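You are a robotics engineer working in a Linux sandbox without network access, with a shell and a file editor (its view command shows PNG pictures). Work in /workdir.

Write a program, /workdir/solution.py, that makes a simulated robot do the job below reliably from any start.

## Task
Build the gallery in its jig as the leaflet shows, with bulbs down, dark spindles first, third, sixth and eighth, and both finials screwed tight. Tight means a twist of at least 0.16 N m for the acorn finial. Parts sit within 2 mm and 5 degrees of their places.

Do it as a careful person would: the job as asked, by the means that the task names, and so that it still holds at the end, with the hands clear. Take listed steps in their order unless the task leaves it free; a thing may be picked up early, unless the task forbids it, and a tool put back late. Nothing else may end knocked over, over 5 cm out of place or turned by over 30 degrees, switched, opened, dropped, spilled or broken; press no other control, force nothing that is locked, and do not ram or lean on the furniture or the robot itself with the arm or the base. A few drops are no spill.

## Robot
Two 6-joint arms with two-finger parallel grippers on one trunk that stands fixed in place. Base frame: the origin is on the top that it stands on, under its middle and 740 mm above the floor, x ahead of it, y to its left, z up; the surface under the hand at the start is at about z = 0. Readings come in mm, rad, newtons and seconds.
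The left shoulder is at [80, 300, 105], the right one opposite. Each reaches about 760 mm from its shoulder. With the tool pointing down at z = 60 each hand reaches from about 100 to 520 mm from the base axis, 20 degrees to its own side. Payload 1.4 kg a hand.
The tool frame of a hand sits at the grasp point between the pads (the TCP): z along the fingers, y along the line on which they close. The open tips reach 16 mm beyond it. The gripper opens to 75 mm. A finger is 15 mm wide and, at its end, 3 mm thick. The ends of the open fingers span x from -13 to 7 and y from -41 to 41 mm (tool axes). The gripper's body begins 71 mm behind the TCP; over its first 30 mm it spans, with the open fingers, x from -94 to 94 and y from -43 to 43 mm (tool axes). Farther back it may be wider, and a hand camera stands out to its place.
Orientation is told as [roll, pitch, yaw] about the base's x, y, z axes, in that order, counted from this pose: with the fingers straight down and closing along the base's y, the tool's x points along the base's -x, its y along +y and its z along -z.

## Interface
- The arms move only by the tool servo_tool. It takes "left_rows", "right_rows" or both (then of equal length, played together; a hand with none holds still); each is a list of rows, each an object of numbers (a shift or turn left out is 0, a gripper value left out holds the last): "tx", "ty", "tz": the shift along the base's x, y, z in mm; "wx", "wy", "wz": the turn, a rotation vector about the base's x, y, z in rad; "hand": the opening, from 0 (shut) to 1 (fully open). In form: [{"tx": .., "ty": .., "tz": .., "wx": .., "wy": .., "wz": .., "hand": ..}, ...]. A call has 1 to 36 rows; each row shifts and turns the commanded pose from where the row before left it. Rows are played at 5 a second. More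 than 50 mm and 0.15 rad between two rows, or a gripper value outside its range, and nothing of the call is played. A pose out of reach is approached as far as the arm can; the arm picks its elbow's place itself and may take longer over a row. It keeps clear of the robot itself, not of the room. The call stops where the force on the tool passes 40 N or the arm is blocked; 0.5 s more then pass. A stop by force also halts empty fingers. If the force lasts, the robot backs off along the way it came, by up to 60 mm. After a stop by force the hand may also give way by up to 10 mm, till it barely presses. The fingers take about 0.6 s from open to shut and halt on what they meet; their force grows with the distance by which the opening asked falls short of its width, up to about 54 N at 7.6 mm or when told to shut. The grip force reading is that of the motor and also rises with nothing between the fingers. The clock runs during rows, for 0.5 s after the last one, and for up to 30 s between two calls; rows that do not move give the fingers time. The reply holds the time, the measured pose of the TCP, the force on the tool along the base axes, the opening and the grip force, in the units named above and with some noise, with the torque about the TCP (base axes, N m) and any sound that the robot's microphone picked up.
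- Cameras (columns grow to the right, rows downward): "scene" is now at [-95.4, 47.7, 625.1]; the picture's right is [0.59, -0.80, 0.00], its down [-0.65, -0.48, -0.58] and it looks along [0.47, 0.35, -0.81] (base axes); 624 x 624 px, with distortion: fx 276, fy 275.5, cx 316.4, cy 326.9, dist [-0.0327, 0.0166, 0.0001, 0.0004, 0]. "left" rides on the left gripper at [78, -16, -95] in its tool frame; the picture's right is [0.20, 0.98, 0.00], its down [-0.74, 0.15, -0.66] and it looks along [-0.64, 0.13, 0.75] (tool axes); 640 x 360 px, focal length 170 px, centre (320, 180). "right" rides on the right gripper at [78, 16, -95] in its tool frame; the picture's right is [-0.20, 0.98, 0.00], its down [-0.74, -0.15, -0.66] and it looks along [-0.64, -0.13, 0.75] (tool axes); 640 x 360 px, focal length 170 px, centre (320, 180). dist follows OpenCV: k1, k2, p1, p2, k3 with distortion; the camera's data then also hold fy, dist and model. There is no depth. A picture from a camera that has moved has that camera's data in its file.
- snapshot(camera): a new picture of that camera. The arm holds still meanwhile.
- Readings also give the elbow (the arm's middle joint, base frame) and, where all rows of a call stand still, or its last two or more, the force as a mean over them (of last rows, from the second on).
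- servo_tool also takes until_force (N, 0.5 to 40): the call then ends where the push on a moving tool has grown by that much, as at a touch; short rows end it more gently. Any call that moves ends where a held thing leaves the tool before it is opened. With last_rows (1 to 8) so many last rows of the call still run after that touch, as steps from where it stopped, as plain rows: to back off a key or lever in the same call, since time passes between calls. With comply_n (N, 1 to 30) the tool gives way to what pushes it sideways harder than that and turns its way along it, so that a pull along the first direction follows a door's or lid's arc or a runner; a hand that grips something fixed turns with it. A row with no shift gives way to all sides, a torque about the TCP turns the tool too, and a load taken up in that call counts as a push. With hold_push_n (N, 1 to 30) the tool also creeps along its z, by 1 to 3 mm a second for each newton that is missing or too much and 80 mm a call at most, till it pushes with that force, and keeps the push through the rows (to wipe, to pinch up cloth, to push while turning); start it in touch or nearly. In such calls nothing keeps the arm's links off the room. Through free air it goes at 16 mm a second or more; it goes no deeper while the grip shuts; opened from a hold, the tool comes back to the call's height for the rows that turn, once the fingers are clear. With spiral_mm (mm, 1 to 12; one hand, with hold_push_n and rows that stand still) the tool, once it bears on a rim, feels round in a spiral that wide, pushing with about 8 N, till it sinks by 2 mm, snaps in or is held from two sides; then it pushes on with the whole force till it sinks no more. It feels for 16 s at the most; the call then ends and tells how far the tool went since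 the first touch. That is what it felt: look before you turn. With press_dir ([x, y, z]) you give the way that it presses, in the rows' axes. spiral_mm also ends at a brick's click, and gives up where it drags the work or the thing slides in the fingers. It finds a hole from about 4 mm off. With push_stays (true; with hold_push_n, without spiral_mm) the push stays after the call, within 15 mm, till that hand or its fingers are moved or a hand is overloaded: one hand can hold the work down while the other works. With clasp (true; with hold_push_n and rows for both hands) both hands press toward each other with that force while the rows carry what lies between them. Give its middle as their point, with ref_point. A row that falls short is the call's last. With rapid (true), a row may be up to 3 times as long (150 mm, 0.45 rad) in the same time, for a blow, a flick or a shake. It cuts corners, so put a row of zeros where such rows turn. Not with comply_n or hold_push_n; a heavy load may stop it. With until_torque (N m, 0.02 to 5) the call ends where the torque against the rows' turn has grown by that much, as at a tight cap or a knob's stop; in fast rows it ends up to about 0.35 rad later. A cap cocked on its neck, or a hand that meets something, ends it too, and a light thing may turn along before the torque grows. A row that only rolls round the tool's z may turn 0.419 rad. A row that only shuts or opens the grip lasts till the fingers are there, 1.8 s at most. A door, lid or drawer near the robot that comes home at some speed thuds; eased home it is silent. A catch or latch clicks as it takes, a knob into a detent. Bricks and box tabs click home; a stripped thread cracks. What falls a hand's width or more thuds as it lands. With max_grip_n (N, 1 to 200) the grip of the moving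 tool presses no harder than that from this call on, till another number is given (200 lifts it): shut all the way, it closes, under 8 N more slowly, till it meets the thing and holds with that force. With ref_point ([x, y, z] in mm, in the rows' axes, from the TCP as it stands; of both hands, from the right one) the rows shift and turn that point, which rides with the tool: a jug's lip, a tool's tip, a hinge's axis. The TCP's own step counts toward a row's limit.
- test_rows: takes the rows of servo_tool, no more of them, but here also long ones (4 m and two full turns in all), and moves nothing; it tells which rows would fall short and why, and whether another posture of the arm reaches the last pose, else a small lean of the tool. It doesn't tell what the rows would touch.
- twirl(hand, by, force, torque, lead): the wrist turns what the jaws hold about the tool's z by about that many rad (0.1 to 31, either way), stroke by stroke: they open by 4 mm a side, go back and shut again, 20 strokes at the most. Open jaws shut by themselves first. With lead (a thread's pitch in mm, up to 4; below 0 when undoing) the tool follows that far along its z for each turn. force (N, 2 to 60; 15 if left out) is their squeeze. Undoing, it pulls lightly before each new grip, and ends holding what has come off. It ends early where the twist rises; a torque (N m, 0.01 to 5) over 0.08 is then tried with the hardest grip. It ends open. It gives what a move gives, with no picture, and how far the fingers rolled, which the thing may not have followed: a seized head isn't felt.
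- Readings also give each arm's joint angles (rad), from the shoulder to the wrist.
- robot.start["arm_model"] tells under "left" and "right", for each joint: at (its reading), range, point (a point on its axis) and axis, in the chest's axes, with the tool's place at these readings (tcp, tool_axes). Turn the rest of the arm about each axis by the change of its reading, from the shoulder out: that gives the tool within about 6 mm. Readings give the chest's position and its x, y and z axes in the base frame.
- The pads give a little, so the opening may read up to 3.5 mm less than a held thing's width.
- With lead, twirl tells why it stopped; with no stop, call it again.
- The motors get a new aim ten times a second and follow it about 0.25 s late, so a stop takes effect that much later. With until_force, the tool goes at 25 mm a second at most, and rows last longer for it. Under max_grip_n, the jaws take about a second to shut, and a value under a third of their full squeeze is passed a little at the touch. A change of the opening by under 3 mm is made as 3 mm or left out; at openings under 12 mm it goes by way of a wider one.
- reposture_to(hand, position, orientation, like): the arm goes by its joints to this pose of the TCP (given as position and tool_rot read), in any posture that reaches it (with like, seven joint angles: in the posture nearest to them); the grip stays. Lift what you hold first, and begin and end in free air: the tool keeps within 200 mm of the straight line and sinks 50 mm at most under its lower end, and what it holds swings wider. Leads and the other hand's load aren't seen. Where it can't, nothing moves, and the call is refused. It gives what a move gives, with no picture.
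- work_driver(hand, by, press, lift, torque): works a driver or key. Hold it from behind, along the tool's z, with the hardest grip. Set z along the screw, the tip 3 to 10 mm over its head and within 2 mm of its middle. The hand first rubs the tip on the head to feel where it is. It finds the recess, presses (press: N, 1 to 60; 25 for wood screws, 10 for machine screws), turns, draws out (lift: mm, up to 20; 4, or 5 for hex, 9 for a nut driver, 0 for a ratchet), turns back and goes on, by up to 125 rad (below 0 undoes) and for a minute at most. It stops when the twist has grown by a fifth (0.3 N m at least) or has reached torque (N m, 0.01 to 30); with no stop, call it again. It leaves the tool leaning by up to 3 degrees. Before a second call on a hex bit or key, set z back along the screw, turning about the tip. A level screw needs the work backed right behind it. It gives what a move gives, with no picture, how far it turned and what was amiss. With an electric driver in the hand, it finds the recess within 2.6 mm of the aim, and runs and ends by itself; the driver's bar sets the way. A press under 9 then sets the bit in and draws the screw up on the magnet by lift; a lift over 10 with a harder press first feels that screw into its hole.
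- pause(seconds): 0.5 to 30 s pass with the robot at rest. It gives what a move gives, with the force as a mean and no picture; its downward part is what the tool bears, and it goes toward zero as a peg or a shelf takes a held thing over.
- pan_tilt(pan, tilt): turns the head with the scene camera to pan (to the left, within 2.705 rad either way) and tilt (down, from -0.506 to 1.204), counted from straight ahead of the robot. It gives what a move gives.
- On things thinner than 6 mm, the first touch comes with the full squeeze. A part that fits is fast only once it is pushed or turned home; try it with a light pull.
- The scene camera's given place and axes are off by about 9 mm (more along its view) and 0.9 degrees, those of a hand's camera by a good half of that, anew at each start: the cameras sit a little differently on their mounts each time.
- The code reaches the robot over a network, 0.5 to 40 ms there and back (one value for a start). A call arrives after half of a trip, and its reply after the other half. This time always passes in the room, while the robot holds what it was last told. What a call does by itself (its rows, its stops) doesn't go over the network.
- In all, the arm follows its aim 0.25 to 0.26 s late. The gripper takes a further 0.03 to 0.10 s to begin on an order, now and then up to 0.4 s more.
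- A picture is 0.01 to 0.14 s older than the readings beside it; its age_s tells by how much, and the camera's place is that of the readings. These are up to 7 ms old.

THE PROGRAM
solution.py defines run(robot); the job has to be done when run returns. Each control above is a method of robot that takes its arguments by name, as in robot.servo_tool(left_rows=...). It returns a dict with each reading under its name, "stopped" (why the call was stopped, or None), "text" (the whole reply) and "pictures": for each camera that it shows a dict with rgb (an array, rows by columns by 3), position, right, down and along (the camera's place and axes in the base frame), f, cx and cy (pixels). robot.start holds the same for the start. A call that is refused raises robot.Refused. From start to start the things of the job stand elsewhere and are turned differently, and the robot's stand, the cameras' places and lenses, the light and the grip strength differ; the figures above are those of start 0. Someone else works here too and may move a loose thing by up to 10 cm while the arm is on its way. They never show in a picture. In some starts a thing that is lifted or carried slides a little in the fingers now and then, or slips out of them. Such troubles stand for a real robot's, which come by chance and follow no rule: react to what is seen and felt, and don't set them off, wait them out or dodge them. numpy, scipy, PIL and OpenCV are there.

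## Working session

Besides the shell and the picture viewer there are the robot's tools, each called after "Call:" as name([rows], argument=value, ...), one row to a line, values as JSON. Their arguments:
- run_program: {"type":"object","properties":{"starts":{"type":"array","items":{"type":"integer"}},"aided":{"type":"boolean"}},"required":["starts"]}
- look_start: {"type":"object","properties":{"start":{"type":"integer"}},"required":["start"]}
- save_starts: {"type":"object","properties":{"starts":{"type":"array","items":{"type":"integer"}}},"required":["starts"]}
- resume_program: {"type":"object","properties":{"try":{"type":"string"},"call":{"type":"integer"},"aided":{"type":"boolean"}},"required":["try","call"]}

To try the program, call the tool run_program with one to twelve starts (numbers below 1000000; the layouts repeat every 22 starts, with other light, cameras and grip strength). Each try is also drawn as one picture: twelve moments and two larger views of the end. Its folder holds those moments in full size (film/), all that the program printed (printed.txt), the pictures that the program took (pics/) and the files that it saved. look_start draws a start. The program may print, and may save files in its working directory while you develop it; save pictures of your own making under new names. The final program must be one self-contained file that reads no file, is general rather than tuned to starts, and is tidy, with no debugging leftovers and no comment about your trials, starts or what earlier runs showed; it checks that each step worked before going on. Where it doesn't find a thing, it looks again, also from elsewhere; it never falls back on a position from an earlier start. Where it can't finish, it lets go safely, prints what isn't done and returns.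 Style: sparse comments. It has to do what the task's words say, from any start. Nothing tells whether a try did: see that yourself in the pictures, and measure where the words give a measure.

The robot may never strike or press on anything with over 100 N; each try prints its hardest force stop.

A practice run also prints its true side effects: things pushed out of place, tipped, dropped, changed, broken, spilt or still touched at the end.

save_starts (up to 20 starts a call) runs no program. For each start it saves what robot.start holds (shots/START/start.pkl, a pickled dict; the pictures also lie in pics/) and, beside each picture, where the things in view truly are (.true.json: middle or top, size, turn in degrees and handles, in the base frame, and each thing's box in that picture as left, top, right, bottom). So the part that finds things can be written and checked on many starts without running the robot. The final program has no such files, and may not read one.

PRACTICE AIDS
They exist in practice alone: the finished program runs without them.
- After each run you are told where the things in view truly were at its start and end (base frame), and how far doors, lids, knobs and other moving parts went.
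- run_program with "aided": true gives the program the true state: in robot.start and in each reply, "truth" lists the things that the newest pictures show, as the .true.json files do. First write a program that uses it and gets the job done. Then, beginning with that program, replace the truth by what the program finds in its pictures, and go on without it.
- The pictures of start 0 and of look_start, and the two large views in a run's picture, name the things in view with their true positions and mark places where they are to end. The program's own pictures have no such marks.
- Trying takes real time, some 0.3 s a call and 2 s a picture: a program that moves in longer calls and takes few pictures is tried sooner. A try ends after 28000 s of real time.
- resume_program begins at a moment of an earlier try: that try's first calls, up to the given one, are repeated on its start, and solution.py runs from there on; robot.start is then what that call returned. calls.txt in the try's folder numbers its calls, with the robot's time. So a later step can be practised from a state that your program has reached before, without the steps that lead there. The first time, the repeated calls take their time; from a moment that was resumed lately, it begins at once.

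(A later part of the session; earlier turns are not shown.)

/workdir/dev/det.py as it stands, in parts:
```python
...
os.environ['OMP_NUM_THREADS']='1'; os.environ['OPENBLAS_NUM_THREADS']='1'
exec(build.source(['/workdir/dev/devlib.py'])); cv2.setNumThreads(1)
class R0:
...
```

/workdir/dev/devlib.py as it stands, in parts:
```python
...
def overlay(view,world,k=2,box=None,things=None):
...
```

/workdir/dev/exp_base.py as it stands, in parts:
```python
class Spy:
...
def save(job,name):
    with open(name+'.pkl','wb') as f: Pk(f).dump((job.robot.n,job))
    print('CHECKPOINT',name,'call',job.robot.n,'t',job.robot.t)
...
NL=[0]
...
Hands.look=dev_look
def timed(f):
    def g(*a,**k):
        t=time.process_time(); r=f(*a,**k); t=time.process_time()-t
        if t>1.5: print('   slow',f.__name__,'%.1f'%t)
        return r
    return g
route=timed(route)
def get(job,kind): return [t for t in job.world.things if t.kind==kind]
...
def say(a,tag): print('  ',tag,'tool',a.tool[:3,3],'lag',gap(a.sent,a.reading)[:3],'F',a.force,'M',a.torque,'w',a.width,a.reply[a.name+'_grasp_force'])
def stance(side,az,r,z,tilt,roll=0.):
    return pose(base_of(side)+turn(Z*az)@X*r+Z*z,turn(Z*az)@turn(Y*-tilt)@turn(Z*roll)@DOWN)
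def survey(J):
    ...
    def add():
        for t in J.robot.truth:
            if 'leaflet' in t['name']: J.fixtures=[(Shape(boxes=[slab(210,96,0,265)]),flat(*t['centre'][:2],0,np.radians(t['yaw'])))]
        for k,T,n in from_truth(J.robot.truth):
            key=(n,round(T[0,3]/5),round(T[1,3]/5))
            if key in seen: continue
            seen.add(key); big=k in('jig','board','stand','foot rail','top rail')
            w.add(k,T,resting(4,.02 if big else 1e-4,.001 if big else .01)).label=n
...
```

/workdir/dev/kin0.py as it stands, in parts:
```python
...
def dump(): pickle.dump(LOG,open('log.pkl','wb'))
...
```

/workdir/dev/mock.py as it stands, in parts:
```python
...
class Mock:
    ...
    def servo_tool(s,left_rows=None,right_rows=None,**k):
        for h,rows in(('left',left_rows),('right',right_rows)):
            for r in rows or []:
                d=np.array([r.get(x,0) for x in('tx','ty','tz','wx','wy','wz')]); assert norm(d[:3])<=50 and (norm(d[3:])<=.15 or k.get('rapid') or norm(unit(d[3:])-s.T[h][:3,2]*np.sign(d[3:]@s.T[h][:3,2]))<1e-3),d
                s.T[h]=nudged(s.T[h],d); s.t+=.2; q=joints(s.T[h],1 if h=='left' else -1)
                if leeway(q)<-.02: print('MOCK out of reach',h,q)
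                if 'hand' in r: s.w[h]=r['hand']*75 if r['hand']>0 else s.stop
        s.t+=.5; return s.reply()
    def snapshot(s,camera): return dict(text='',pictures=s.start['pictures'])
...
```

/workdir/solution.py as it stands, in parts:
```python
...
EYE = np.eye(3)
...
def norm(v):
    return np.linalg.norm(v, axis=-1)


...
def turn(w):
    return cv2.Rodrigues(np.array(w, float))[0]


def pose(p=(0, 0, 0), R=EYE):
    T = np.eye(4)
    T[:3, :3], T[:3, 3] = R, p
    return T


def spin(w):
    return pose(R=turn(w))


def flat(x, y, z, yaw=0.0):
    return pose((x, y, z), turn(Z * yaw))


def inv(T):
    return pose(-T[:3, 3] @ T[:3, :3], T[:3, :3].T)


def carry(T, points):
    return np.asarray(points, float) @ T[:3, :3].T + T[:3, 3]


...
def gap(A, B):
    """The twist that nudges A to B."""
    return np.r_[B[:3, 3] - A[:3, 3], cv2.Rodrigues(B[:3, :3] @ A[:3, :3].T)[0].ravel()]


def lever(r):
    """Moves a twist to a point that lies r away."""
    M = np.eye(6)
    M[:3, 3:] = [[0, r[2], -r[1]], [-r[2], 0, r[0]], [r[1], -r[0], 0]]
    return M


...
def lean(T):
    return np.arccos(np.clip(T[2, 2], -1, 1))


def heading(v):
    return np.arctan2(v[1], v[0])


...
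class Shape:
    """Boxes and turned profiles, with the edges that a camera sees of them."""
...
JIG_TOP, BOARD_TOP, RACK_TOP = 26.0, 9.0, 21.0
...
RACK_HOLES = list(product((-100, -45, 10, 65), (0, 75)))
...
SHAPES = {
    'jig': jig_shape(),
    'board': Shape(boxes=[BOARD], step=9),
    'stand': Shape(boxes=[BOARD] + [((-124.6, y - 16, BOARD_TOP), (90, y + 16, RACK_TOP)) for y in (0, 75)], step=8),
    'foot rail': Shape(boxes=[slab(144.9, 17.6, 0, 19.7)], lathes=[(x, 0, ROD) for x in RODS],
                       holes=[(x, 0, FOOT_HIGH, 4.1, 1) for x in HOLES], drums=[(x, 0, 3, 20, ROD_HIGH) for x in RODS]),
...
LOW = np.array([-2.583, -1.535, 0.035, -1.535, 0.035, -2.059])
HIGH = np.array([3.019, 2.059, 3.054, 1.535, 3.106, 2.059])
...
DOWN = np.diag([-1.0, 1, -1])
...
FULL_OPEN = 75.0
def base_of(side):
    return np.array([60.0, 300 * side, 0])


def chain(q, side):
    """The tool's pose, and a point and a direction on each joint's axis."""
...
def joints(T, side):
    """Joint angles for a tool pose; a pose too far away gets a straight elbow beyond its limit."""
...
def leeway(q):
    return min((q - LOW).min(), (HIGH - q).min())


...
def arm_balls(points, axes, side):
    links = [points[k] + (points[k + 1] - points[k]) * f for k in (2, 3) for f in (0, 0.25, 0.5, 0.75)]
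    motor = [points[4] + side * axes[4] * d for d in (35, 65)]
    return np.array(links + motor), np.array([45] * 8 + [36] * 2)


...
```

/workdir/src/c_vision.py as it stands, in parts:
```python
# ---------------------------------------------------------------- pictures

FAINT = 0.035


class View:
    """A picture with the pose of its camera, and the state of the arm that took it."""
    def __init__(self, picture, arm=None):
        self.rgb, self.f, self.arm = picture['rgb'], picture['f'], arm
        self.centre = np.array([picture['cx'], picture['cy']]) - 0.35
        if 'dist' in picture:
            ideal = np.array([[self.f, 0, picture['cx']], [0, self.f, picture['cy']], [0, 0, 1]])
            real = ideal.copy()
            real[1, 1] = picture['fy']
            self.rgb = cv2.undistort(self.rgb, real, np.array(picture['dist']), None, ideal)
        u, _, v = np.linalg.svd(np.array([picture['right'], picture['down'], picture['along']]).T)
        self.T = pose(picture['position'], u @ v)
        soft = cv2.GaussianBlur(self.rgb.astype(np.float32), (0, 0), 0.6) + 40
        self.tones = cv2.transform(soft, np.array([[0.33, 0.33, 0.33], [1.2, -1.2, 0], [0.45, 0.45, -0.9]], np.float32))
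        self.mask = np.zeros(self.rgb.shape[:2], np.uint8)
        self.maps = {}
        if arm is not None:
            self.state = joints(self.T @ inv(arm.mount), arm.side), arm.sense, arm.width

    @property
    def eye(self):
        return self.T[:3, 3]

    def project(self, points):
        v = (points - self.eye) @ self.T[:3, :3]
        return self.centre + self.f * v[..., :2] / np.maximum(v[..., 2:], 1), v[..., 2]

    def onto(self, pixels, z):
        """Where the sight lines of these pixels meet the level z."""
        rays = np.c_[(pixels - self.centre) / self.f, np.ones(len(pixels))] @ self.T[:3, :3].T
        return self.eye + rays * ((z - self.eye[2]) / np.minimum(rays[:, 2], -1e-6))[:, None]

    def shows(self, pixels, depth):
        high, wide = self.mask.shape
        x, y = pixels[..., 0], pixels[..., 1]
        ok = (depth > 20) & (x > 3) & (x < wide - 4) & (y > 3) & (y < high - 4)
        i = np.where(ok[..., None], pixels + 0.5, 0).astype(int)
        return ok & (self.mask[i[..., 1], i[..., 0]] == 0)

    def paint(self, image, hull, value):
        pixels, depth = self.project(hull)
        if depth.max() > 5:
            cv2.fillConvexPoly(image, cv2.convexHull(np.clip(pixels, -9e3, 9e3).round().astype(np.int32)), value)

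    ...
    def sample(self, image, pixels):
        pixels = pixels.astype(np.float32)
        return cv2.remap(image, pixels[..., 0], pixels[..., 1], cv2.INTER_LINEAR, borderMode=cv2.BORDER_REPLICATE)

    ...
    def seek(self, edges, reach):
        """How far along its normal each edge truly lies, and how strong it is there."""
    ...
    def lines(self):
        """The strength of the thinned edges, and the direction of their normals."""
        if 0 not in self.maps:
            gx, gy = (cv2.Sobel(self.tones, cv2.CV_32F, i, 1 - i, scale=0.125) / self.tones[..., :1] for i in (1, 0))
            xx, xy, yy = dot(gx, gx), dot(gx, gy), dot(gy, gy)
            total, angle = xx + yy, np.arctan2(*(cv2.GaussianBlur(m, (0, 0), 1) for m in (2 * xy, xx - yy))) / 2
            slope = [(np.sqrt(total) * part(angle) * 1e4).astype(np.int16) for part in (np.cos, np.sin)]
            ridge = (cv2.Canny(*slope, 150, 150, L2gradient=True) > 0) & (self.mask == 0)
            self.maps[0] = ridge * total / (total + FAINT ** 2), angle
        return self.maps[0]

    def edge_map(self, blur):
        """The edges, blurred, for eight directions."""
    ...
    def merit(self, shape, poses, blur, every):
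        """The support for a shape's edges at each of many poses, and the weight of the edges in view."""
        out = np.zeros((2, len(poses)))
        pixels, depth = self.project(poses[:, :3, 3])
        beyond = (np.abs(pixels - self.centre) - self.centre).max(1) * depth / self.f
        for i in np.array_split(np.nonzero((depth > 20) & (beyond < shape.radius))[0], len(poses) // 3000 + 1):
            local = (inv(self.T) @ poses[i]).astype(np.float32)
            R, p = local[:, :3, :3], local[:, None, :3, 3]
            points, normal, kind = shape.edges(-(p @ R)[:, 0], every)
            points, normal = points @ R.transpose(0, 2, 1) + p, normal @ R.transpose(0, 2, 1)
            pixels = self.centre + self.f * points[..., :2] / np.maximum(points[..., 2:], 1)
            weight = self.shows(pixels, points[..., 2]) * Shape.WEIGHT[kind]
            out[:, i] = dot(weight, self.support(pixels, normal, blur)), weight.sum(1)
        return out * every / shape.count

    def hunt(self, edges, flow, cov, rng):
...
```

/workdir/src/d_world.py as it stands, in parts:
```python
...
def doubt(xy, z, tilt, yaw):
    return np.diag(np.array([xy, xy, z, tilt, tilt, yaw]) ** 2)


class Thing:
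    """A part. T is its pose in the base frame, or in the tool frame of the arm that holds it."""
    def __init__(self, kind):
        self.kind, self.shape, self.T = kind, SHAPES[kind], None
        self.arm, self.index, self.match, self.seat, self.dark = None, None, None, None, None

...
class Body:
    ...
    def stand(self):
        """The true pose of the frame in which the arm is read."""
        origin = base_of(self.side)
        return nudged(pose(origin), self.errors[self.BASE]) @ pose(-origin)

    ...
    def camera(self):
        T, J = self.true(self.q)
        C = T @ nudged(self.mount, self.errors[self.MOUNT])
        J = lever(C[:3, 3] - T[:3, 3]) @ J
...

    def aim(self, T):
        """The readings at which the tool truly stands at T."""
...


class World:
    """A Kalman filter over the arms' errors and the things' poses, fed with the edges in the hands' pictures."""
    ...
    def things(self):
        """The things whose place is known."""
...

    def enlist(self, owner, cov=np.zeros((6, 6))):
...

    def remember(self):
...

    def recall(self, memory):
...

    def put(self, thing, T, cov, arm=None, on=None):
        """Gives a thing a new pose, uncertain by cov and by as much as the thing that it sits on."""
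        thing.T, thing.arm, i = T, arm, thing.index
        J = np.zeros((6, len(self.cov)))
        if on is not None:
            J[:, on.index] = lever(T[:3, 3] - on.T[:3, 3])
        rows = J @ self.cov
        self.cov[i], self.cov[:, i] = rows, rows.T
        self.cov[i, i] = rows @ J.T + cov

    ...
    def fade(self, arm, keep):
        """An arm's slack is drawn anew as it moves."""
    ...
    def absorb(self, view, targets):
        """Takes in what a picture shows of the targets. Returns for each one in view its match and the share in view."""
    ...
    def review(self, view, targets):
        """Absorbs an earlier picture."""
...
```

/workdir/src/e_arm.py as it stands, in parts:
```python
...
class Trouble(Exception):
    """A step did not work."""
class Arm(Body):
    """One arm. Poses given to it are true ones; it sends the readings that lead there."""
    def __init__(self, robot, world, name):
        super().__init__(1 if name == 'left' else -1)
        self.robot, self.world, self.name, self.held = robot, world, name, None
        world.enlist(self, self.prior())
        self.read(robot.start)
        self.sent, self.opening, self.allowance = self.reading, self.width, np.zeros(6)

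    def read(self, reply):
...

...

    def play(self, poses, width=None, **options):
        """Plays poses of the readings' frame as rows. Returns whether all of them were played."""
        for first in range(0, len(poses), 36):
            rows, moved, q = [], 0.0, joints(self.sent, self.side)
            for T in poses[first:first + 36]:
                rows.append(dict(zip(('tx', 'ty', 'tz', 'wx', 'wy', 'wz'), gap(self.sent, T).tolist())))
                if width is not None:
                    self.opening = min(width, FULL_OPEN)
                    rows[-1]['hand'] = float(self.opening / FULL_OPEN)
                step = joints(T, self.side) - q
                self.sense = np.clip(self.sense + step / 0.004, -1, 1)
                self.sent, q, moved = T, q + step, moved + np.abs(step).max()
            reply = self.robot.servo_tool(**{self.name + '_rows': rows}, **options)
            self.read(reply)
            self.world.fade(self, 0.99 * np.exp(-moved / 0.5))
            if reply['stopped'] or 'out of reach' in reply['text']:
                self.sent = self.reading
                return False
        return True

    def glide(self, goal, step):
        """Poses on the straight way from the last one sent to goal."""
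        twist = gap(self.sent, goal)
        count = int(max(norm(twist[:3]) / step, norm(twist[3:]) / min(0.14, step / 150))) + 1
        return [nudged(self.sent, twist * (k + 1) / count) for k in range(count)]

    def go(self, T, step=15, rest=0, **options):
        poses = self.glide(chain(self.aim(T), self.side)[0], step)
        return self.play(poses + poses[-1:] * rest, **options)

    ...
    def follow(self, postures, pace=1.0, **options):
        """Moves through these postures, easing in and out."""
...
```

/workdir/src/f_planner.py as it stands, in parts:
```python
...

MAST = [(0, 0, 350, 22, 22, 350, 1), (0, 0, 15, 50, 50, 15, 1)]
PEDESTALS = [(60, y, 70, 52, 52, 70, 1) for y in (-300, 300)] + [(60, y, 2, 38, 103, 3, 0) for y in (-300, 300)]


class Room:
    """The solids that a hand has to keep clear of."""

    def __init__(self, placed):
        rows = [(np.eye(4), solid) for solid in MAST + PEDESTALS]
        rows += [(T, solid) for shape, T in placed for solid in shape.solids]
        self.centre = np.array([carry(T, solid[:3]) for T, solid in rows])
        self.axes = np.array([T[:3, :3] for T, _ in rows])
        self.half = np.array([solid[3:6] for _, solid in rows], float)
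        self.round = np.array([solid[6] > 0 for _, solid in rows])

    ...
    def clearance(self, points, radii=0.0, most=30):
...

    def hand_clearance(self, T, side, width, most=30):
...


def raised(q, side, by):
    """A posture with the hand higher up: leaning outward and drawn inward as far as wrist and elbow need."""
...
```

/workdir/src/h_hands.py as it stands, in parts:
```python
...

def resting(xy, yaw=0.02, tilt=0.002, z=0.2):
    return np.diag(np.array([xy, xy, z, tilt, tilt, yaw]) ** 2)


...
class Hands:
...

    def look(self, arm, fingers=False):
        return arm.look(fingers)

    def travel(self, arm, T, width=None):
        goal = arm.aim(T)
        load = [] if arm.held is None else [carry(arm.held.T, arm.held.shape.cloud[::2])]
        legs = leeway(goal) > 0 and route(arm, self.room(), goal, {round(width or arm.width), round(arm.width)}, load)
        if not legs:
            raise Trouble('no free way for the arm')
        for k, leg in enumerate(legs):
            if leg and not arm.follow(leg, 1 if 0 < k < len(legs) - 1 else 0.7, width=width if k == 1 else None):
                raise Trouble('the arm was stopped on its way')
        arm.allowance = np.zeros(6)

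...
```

```bash
cd /workdir && python - <<'EOF'
def sub(path,old,new,count=1):
    s=open(path).read(); assert old in s,(path,old); open(path,'w').write(s.replace(old,new,count))
v='src/c_vision.py'
sub(v,"FAINT = 0.035\n\n\n","")
sub(v,"total / (total + FAINT ** 2)","total / (total + 0.035 ** 2)")
sub(v,"""        return out * every / shape.count
""","""        return out * every / shape.count * np.minimum(300 / norm(poses[:, :3, 3] - self.eye), 1.5)
""")
sub(v,"arm.sense, arm.width\n","arm.sense, arm.width\n") if 0 else None
e='src/e_arm.py'
s=open(e).read(); a=s.index('    def play('); b=s.index('    def glide(')
s=s[:a]+'''    def play(self, poses, width=None, **options):
        """Plays poses of the readings' frame as rows. Returns whether all of them were played."""
        for first in range(0, len(poses), 36):
            rows, moved, last, sense = [], 0.0, self.sent, self.sense
            for T in poses[first:first + 36]:
                q = joints(T, self.side)
                if leeway(q) < -0.08:
                    raise Trouble('a pose is out of reach')
                if leeway(q) < 0.01:
                    q = np.clip(q, LOW + 0.01, HIGH - 0.01)
                    T = chain(q, self.side)[0]
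                rows.append(dict(zip(('tx', 'ty', 'tz', 'wx', 'wy', 'wz'), gap(last, T).tolist())))
                if width is not None:
                    rows[-1]['hand'] = float(min(width / FULL_OPEN, 1))
                step = q - joints(last, self.side)
                last, sense, moved = T, np.clip(sense + step / 0.004, -1, 1), moved + np.abs(step).max()
            try:
                reply = self.robot.servo_tool(**{self.name + '_rows': rows}, **options)
            except self.robot.Refused as refusal:
                raise Trouble(f'a move was refused ({refusal})')
            self.read(reply)
            self.sent, self.sense = last, sense
            self.world.fade(self, 0.99 * np.exp(-moved / 0.5))
            if reply['stopped'] or 'out of reach' in reply['text']:
                self.sent = self.reading
                return False
        return True

'''+s[b:]
s=s.replace("self.sent, self.opening, self.allowance = self.reading, self.width, np.zeros(6)","self.sent, self.allowance, self.ready = self.reading, np.zeros(6), False")
a=s.index('    def look(')
s=s[:a]+'''    def snapshot(self):
        view = View(self.robot.snapshot(camera=self.name)['pictures'][self.name], self)
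        self.q = view.state[0]
        return view

    def balls(self):
        """Centres and radii of balls that cover the whole arm."""
        T, points, axes = chain(self.q, self.side)
        centres, radii = arm_balls(points, axes, self.side)
        upper, hand = np.linspace(points[1], points[2], 5), carry(T, [(0, 0, -20), (-45, 0, -90), (45, 0, -90), (-44, 0, -150)])
        return np.vstack([centres, upper, hand]), np.r_[radii, [50] * 9]


'''
open(e,'w').write(s)
f='src/f_planner.py'
sub(f,'''MAST = [(0, 0, 350, 22, 22, 350, 1), (0, 0, 15, 50, 50, 15, 1)]
PEDESTALS = [(60, y, 70, 52, 52, 70, 1) for y in (-300, 300)] + [(60, y, 2, 38, 103, 3, 0) for y in (-300, 300)]
''','''# Solids are a centre, half sizes, and whether they are round. These are the robot's mast and pedestals.
FRAME = np.array([(0, 0, 350, 22, 22, 350, 1), (0, 0, 20, 55, 55, 20, 1), (60, 300, 70, 52, 52, 70, 1),
                  (60, -300, 70, 52, 52, 70, 1), (60, 300, 2, 38, 103, 3, 0), (60, -300, 2, 38, 103, 3, 0)], float)
''')
sub(f,'''    def __init__(self, placed):
        rows = [(np.eye(4), solid) for solid in MAST + PEDESTALS]
        rows += [(T, solid) for shape, T in placed for solid in shape.solids]
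''','''    def __init__(self, things, arms=()):
        rows = [(np.eye(4), solid) for solid in FRAME] + [(t.T, solid) for t in things for solid in t.shape.solids]
        rows += [(pose(centre), (0, 0, 0, r, r, r, 1)) for arm in arms for centre, r in zip(*arm.balls())]
''')
sub('src/d_world.py',"self.arm, self.index, self.match, self.seat, self.dark = None, None, None, None, None","self.arm = self.index = self.match = self.on = self.dark = None")
sub('src/d_world.py',"thing.T, thing.arm, i = T, arm, thing.index","thing.T, thing.arm, thing.on, i = T, arm, on, thing.index")
EOF
cat > src/g_search.py <<'EOF'
# ---------------------------------------------------------------- finding things in pictures

TABLE = np.array([(-60, -360), (740, 920)])
LEVELS = {'board': BOARD_TOP, 'stand': BOARD_TOP, 'jig': JIG_TOP}
SMALL = ('spindle', 'post', 'finial')


def lying(tilt, radius, middle):
    return pose(Z * radius) @ spin(Y * tilt) @ pose(Z * -middle)


# How things rest: a small one on whatever is under it, a large one above the table.
RESTS = {'spindle': [lying(0, 39, 39), lying(1.59, 7.7, 39)],
         'post': [lying(0, 30, 30), lying(1.57, 11.7, 30)],
         'finial': [lying(0, 14, 14), lying(1.57, 13.7, 14), lying(1.91, 12.9, 14)],
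         'foot rail': [pose(), pose(Z * BOARD_TOP)], 'top rail': [pose(), pose(Z * BOARD_TOP)]}


def on_table(points):
    return (np.abs(points[:, :2] - TABLE.mean(0)) < np.ptp(TABLE, axis=0) / 2).all(1)


def around(spot, radius):
    return lambda points: norm(points[:, :2] - spot[:2]) < radius


def level(things, points):
    """The height of the table, or of the board or jig on it, under these points."""
    z = np.zeros(len(points))
    for thing in things:
        if thing.kind in LEVELS:
            inside = np.abs(carry(inv(thing.T), points * [1, 1, 0]))[:, :2] < thing.shape.boxes[0][1, :2]
            z[inside.all(1)] = LEVELS[thing.kind]
    return z


def corners(T, solid, grow):
    drum = [(np.cos(a), np.sin(a), z) for a in np.arange(8) * np.pi / 4 for z in (-1, 1)]
    return carry(T, solid[:3] + (solid[3:6] + grow) * np.array(drum if solid[6] else list(product((-1, 1), repeat=3))))


def mask_known(view, things):
    """Hides the robot and the known things from a search, but not what stands on them."""
    known = np.zeros_like(view.mask)
    for thing in sorted(things, key=lambda t: t.kind not in LEVELS):
        for k, solid in enumerate(thing.shape.solids):
            view.paint(known, corners(thing.T, solid, 2.5), 1)
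            if k == 0 and thing.kind in LEVELS:
                view.paint(known, corners(thing.T, solid, -3)[1::2] + 3 * Z, 0)
    for solid in FRAME:
        view.paint(known, corners(pose(), solid, 6), 1)
    view.mask, view.maps = view.mask | known, {}


def tone(views, point):
    """Brightness, redness and yellowness at a point, as most views show them."""
    tones = [view.sample(view.tones, view.project(point)[0][None, None])[0, 0]
             for view in views if view.shows(*view.project(point))]
    return np.median([(t[0], t[1] / t[0], t[2] / t[0]) for t in tones] or [(0, 0, 0)], axis=0)


def blob_seeds(views, things, rests, wanted, rng):
    """Rows (x, y, yaw, rest, rise, pitch) around the spots where edges of all directions gather."""
    x, y = np.meshgrid(*(np.arange(lo, hi, 5) for lo, hi in TABLE.T))
    points = np.c_[x.ravel(), y.ravel(), np.zeros(x.size)]
    points[:, 2] = level(things, points) + 18
    got, seen = 0, 0
    for view in views:
        pixels, depth = view.project(points)
        shown = view.shows(pixels, depth)
        column, row = np.where(shown, pixels.T + 0.5, 0).astype(int)
        got, seen = got + shown * np.sort(view.edge_map(5)[:, row, column], 0)[:5].mean(0), seen + shown
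    lively = (got / (seen + 0.5) * wanted(points)).astype(np.float32)
    peaks = np.nonzero((lively > 0) & (lively == cv2.dilate(lively.reshape(x.shape), np.ones((7, 7))).ravel()))[0]
    if not len(peaks):
        return np.zeros((0, 6))
    count = min(50000, 8000 * len(peaks))
    spots = points[rng.choice(peaks[np.argsort(-lively[peaks])[:30]], count), :2] + rng.normal(size=(count, 2)) * 14
    propped = (rng.random((count, 1)) < 0.3) * rng.normal((4, 0), (4, 0.3), (count, 2))
    return np.c_[spots, rng.uniform(-np.pi, np.pi, count), rng.integers(len(rests), size=count), propped]


def line_seeds(views, shape, rests, wanted, rng):
    """Such rows that each lay a level edge of the shape on an edge in a picture."""
    marks, rows = shape.marks[(np.abs(shape.marks[:, 5]) < 0.01) & (shape.marks[:, 12] == Shape.RIM)], []
    for view in views:
        strength, angle = view.lines()
        row, column = np.nonzero(strength > 0.5)
        k = rng.choice(np.arange(len(row)), 150000 // len(views) * (len(row) > 0))
        mark, rest = rng.choice(marks, len(k)), rng.integers(len(rests), size=len(k))
        pixels, normal, z = np.c_[column[k], row[k]], angle[row[k], column[k]], mark[:, 2] + rests[rest, 2, 3]
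        a, b = view.onto(pixels, z), view.onto(pixels + np.c_[-np.sin(normal), np.cos(normal)], z)
        yaw = heading((b - a).T) - heading(mark[:, 3:5].T) + np.pi * rng.integers(2, size=len(k))
        origin = a[:, :2] @ [1, 1j] - mark[:, :2] @ [1, 1j] * np.exp(1j * yaw)
        rows.append(np.c_[origin.real, origin.imag, yaw, rest, np.zeros((len(k), 2))])
    rows = np.vstack(rows)
    return rng.permutation(rows[on_table(rows) & wanted(rows)])[:40000]


def search(kind, views, things, wanted, rng):
    """Where a shape's edges fit the views, the best first: merit, pose and its doubt. wanted tells where to seek."""
    shape, rests, small = SHAPES[kind], np.array(RESTS.get(kind, [pose()])), kind in SMALL

    def posed(rows):
        x, y, yaw, rest, rise, pitch = rows.T
        c, s, cp, sp = np.cos(yaw), np.sin(yaw), np.cos(pitch), np.sin(pitch)
        rest = rests[rest.astype(int)]
        R = np.moveaxis([[c * cp, -s, c * sp], [s * cp, c, s * sp], [-sp, 0 * c, cp]], 2, 0)
        T, middle = rest.copy(), rest[:, :3] @ np.r_[shape.middle, 1] * small
        T[:, :3, 3] -= middle
        T[:, :3] = R @ T[:, :3]
        T[:, :3, 3] += middle + np.c_[x, y, rise + level(things, rows[:, :3]) * small]
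        return T

    def merit(rows, blur, edges):
        poses, every = posed(rows), max(1, shape.count // edges)
        got, seen = sum(view.merit(shape, poses, blur, every) for view in views)
        return got / (seen + 0.2) * np.where(rows[:, 5] == 0, 1, 0.88) * wanted(rows)

    rows = blob_seeds(views, things, rests, wanted, rng) if small else line_seeds(views, shape, rests, wanted, rng)
    if not len(rows):
        return []
    rows = rows[np.argsort(-merit(rows, 2 if small else 3, 70))]
    for keep, blur, mm in ((500, 2, 5), (250, 2, 4), (120, 2, 3), (70, 1, 2), (40, 1, 1.5), (30, 1, 1), (30, 1, 0.6)):
        rows = rows[:10 * keep]
        cells = np.c_[rows[:, :2] // 14, rows[:, 3], rows[:, 5] == 0, np.round(posed(rows)[:, :2, 2 * small] / 0.7)]
        rows = rows[np.sort(np.unique(cells, axis=0, return_index=True)[1])][:keep]
        steps = rng.normal(size=(len(rows), 24, 6)) * [1, 1, 1 / shape.radius, 0, 0.6, 0.03] * rng.choice((0.4, 1, 3), (24, 1))
        steps[rows[:, 5] == 0, :, 4:] = 0
        if not small:
            steps[:, 16:] = 10 * steps[:, 16:, :1] * np.c_[np.cos(rows[:, 2]), np.sin(rows[:, 2]), 0 * rows[:, :4]][:, None]
        steps[:, 0] = 0
        tries = rows[:, None] + mm * steps
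        merits = merit(tries.reshape(-1, 6), blur, 70 if keep > 70 else 200).reshape(len(rows), -1)
        order = np.argsort(-merits.max(1))
        rows = tries[order, merits.argmax(1)[order]]
    room, inner, found = Room(things), shape.middle + (shape.cloud[::3] - shape.middle) * 0.8, []
    for value, row, T in zip(merits.max(1)[order], rows, posed(rows)):
        _, red, yellow = tone(views, carry(T, shape.middle))
        wooden = not small or kind == 'spindle' or yellow > 0.12 and (kind == 'post' or red > 0.3)
        if value > 0.1 and wooden and room.clearance(carry(T, inner)) > -1:
            found.append((value, T, resting(shape, T, 3, row[5] != 0) if small else doubt(4, 0.2, 0.001, 0.02)))
    return found


def resting(shape, T, mm, propped=False):
    """The doubt in the pose of a turned part that rests within some mm of T."""
    R, flat_out = T[:3, :3], lean(T) > 0.8
    angles = (0.15, 0.15) if propped else (0.12, 0.08 if shape is SHAPES['finial'] else 0.02) if flat_out else (0.01, 0.01)
    M = lever(-R @ shape.middle) @ np.block([[EYE, 0 * EYE], [0 * EYE, R]])
    return M @ np.diag(np.array([mm, mm, 2.5 if propped else 0.4, *angles, 1e-4]) ** 2) @ M.T


EOF
cat > src/h_scout.py <<'EOF'
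# ---------------------------------------------------------------- looking about

# Bearing from straight ahead to the arm's own side, radius, height, tilt, roll, sway and opening.
SURVEY = {'left': [(0, 280, 210, 0.35, 0, 0, 75), (-0.9, 300, 210, 0.35, -0.7, 0, 30), (-0.7, 300, 210, 0.35, 1.2, -0.3, 75),
                   (-0.1, 320, 210, 0.4, -1.3, 0.3, 50), (0.2, 230, 290, 0.8, -0.3, 0, 75), (0.6, 300, 210, 0.35, -1.2, 0, 50),
                   (0.7, 380, 200, 0.42, 0.4, 0, 30), (0.9, 200, 200, 0.3, 0, 0, 75), (1.3, 380, 200, 0.42, 0.2, 0, 75),
                   (1.7, 330, 210, 0.35, -1.1, 0.3, 50)],
          'right': [(0, 280, 210, 0.35, 0, 0, 75), (-0.9, 300, 210, 0.35, -0.7, 0, 30), (-0.7, 300, 210, 0.35, 1.2, -0.3, 75),
                    (-0.4, 230, 290, 0.8, -0.3, 0, 75), (-0.1, 320, 210, 0.4, -1.3, 0.3, 50)]}
PARK = {'left': (1.0, 220, 220, 0.45, 0, 0), 'right': (0, 200, 220, 0.45, 0, 0)}


def stance(side, bearing, radius, z, tilt, roll, sway):
    R = turn(Z * bearing * side)
    return pose(base_of(side) + R @ X * radius + Z * z, R @ turn(Y * -tilt) @ turn(X * sway * side) @ turn(Z * roll * side) @ DOWN)


def rating(sights):
    """The mean match over some views."""
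    match, share = np.array([*sights, (0, 0.05)]).T
    return match @ share / share.sum()


class Scout:
    """Moves the arms through free air and keeps track of where things are."""

    def __init__(self, robot):
        self.robot, self.world = robot, World()
        self.arms = [Arm(robot, self.world, name) for name in ('left', 'right')]
        self.active = self.arms[0]

    def new(self, kind):
        return self.world.enlist(Thing(kind))

    def known(self, *but):
        return [t for t in self.world.things if t.arm is None and t not in but]

    def room(self, arm, *but):
        return Room(self.known(*but), [other for other in self.arms if other is not arm and other is not self.active])

    def use(self, arm):
        """Parks the other arm. An arm's first pictures tell how it truly stands."""
        if arm is not self.active:
            idle = self.active
            self.travel(idle, stance(idle.side, *PARK[idle.name]))
            self.active = arm
        if not arm.ready:
            for view in self.sweep(arm):
                self.world.review(view, self.known() + [None])

    def travel(self, arm, T, width=None):
        goal = arm.aim(T)
        load = [] if arm.held is None else [carry(arm.held.T, arm.held.shape.cloud[::2])]
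        legs = leeway(goal) > 0 and route(arm, self.room(arm), goal, {round(width or arm.width), round(arm.width)}, load)
        if not legs:
            raise Trouble('no free way for the arm')
        for k, leg in enumerate(legs):
            if leg and not arm.follow(leg, 1 if 0 < k < len(legs) - 1 else 0.7, width=width if k == 1 else None):
                raise Trouble('the arm was stopped on its way')
        arm.allowance = np.zeros(6)

    def look(self, arm):
        view = arm.snapshot()
        seen = self.world.absorb(view, self.world.things)
        for thing in self.world.things:
            thing.match, thing.share = seen.get(thing, (0, 0))
        return view

    def sweep(self, arm):
        """Pictures of the whole table from high above it."""
        views = []
        for *way, width in SURVEY[arm.name]:
            if not arm.follow([joints(stance(arm.side, *way), arm.side)], width=width):
                raise Trouble('the arm was stopped on its way')
            views.append(arm.snapshot())
        arm.ready = True
        return views

    def peek(self, arm, spot, aside, distance=110):
        """A picture of a spot from close by, and from as far to that side as the arm can go."""
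        room, out = self.room(arm), heading(spot - base_of(arm.side))
        for more, share, tilt in product((0, 50, 100), (1, 0.6, 0.3, 0), np.arange(0.25, 1.05, 0.1)):
            R = turn(Z * (out + aside * share)) @ turn(Y * -tilt) @ DOWN
            H = pose(spot - R[:, 2] * (more + max(distance, (110 - spot[2]) / np.cos(tilt))), R)
            if leeway(arm.aim(H)) > 0.06 and room.hand_clearance(H, arm.side, FULL_OPEN) > 20:
                self.travel(arm, H, FULL_OPEN)
                return self.look(arm)
        raise Trouble('no place to look from')

    def pick_out(self, thing, views, wanted):
        """Gives a thing the pose that fits the views best. Returns its match and share in each view."""
        world, thing.T = self.world, None
        for view in views:
            world.review(view, [])
            mask_known(view, self.known())
        before, tried, best = world.remember(), [], (0, world.remember(), {})
        for merit, T, cov in search(thing.kind, views, self.known(), wanted, world.rng):
            middle = carry(T, thing.shape.middle)
            if len(tried) < 4 and all(norm(middle - other) > 10 or abs(T[:3, 2] @ axis) < 0.9 for other, axis in tried):
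                tried.append((middle, T[:3, 2]))
                world.put(thing, T, cov)
                sights = {view: sight for view in views for sight in world.review(view, [thing]).values()}
                score = rating(sights.values()) + 2 * merit
                if score > best[0]:
                    best = score, world.remember(), sights
                world.recall(before)
        world.recall(best[1])
        return best[2]

    def find(self, arm, thing, views, wanted=on_table):
        """Seeks a thing in the views, and makes sure of it from close by. New pictures are added to the views."""
        refused = []

        def left_over(points):
            return np.all([wanted(points), *(~near(points) for near in refused)], axis=0)

        for _ in range(4):
            sights = self.pick_out(thing, views, left_over)
            if thing.T is None:
                return False
            small = thing.kind in SMALL
            if not small and rating(sights.values()) > 0.7:
                return True
            spot, thing.T = thing.middle, None
            close = [self.peek(arm, spot, aside, 110 if small else 190) for aside in (-0.8, 0.8)]
            views += close
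            sights = self.pick_out(thing, views, around(spot, 35 if small else 70))
            if rating([sights[view] for view in close if view in sights]) > 0.6:
                return True
            thing.T = None
            refused.append(around(spot, 25))
        return False

    def find_from_above(self, things):
        """Finds large things with the head's camera."""
        view = View(self.robot.snapshot(camera='scene')['pictures']['scene'])
        for thing in things:
            for _, T, _ in search(thing.kind, [view], self.known(), on_table, self.world.rng)[:1]:
                self.world.put(thing, T, doubt(18, 0.2, 0.001, 0.025))


EOF
mv src/h_hands.py /tmp/h_hands_old.py
python - <<'EOF'
s=open('/workdir/dev/devlib.py').read()
s=s[:s.index('def resting(')]
open('/workdir/dev/devlib.py','w').write(s)
s=open('/workdir/dev/exp_base.py').read()
a=s.index('NL=[0]'); b=s.index('def timed(')
s=s[:a]+'''NL=[0]; _look=Scout.look
def dev_look(s,a):
    C0=a.camera()[0]; h0=a.held and a.held.T; v=_look(s,a); NL[0]+=1
    print('look %d [%d] t%.0f'%(NL[0],s.robot.n,s.robot.t),(gap(C0,v.T)*[1,1,1,1e3,1e3,1e3]).round(1),' '.join('%s%s%.0f'%('*'*(t is a.held),t.kind[:2],t.match*100) for t in s.world.things if t.share>.05),'' if a.held is None else (gap(h0,a.held.T)*[1,1,1,1e3,1e3,1e3]).round(1))
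    cv2.imwrite('ov%03d.jpg'%NL[0],overlay(v,s.world)[...,::-1]); return v
Scout.look=dev_look
_pick=Scout.pick_out
def dev_pick(s,t,views,wanted):
    t0=time.process_time(); r=_pick(s,t,views,wanted)
    print('PICK',t.kind,'none' if t.T is None else '%s axis %s lean %.0f rating %.2f'%(t.middle.round(),t.T[:3,2 if t.kind in SMALL else 0],np.degrees(lean(t.T)),rating(r.values())),' '.join('%.0f'%(100*m) for m,_ in r.values()),'%.1fs'%(time.process_time()-t0),file=LOG); return r
Scout.pick_out=dev_pick
'''+s[b:s.index('def stance(')]
s='LOG=open("log.txt","w",buffering=1); _print=print\ndef print(*a,file=None,**k): _print(*a,file=LOG,**k)\n'+s
open('/workdir/dev/exp_base.py','w').write(s)
EOF
sed -i 's/self.arm = self.index = self.match = self.on = self.dark = None/self.arm = self.index = self.on = self.dark = None\n        self.match = self.share = 0/' src/d_world.py
cat > dev/exp11.py <<'EOF'
def run(robot):
    J=Scout(Spy(robot)); L,R=J.arms; w=J.world
    for a in J.arms: a.follow([raised(a.q,a.side,40)])
    R.follow([joints(stance(-1,*PARK['right']),-1)])
    views=J.sweep(L); jig,stand=J.new('jig'),J.new('stand'); J.find_from_above([jig,stand])
    for v in views: w.review(v,[jig,stand,None])
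    for x,y in RACK_HOLES: w.put(J.new('spindle'),stand.T@flat(x,y,12),doubt(.7,.3,.02,1e-4),on=stand)
    for v in views: w.review(v,w.things[2:])
    for kind in('leaflet','foot rail','top rail','board','finial','finial','post','post'):
        t=J.new(kind); ok=J.find(L,t,views); print('FOUND',kind,ok)
    save(J,'found')
    pickle.dump([(v.rgb,v.state) for v in views],open('views.pkl','wb'))
    _print(J.robot.t,[(t.kind[:2],t.middle.round().tolist(),round(np.degrees(lean(t.T)))) for t in w.things[-4:]])
EOF
python dev/build.py devlib.py exp_base.py exp11.py; python - <<'EOF'
exec(open('/workdir/solution.py').read().split('import pickle,time')[0])
for n,L in SURVEY.items():
    side=1 if n=='left' else -1
    for *w,_ in L+[(*PARK[n],0)]: q=joints(stance(side,*w),side); print(n,q.round(2),round(leeway(q),2))
EOF
```

```text
left [-0.   -0.07  1.55  1.31  1.57 -0.  ] 0.22
left [ 1.   -0.03  1.53  1.3   1.61 -0.6 ] 0.24
left [ 0.38 -0.02  1.6   1.32  1.18  0.87] 0.22
left [ 0.42  0.    1.61  1.25  1.98 -0.98] 0.29
left [-0.11 -0.52  1.68  1.19  1.64 -0.24] 0.34
left [-0.44 -0.1   1.61  1.28  1.62 -1.05] 0.25
left [-0.75  0.22  1.29  1.21  1.55  0.36] 0.33
left [-0.9  -0.33  1.79  1.39  1.57 -0.  ] 0.15
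left [-1.32  0.23  1.28  1.21  1.56  0.18] 0.32
left [-1.42  0.1   1.47  1.31  1.96 -0.81] 0.22
left [-1.   -0.37  1.75  1.31  1.57  0.  ] 0.23
right [ 0.   -0.07  1.55  1.31  1.57  0.  ] 0.22
right [ 1.   -0.03  1.53  1.3   1.61 -0.6 ] 0.24
right [ 0.38 -0.02  1.6   1.32  1.18  0.87] 0.22
right [ 0.49 -0.52  1.68  1.19  1.64 -0.24] 0.34
right [ 0.42  0.    1.61  1.25  1.98 -0.98] 0.29
right [ 0.   -0.44  1.79  1.34  1.57  0.  ] 0.2
```

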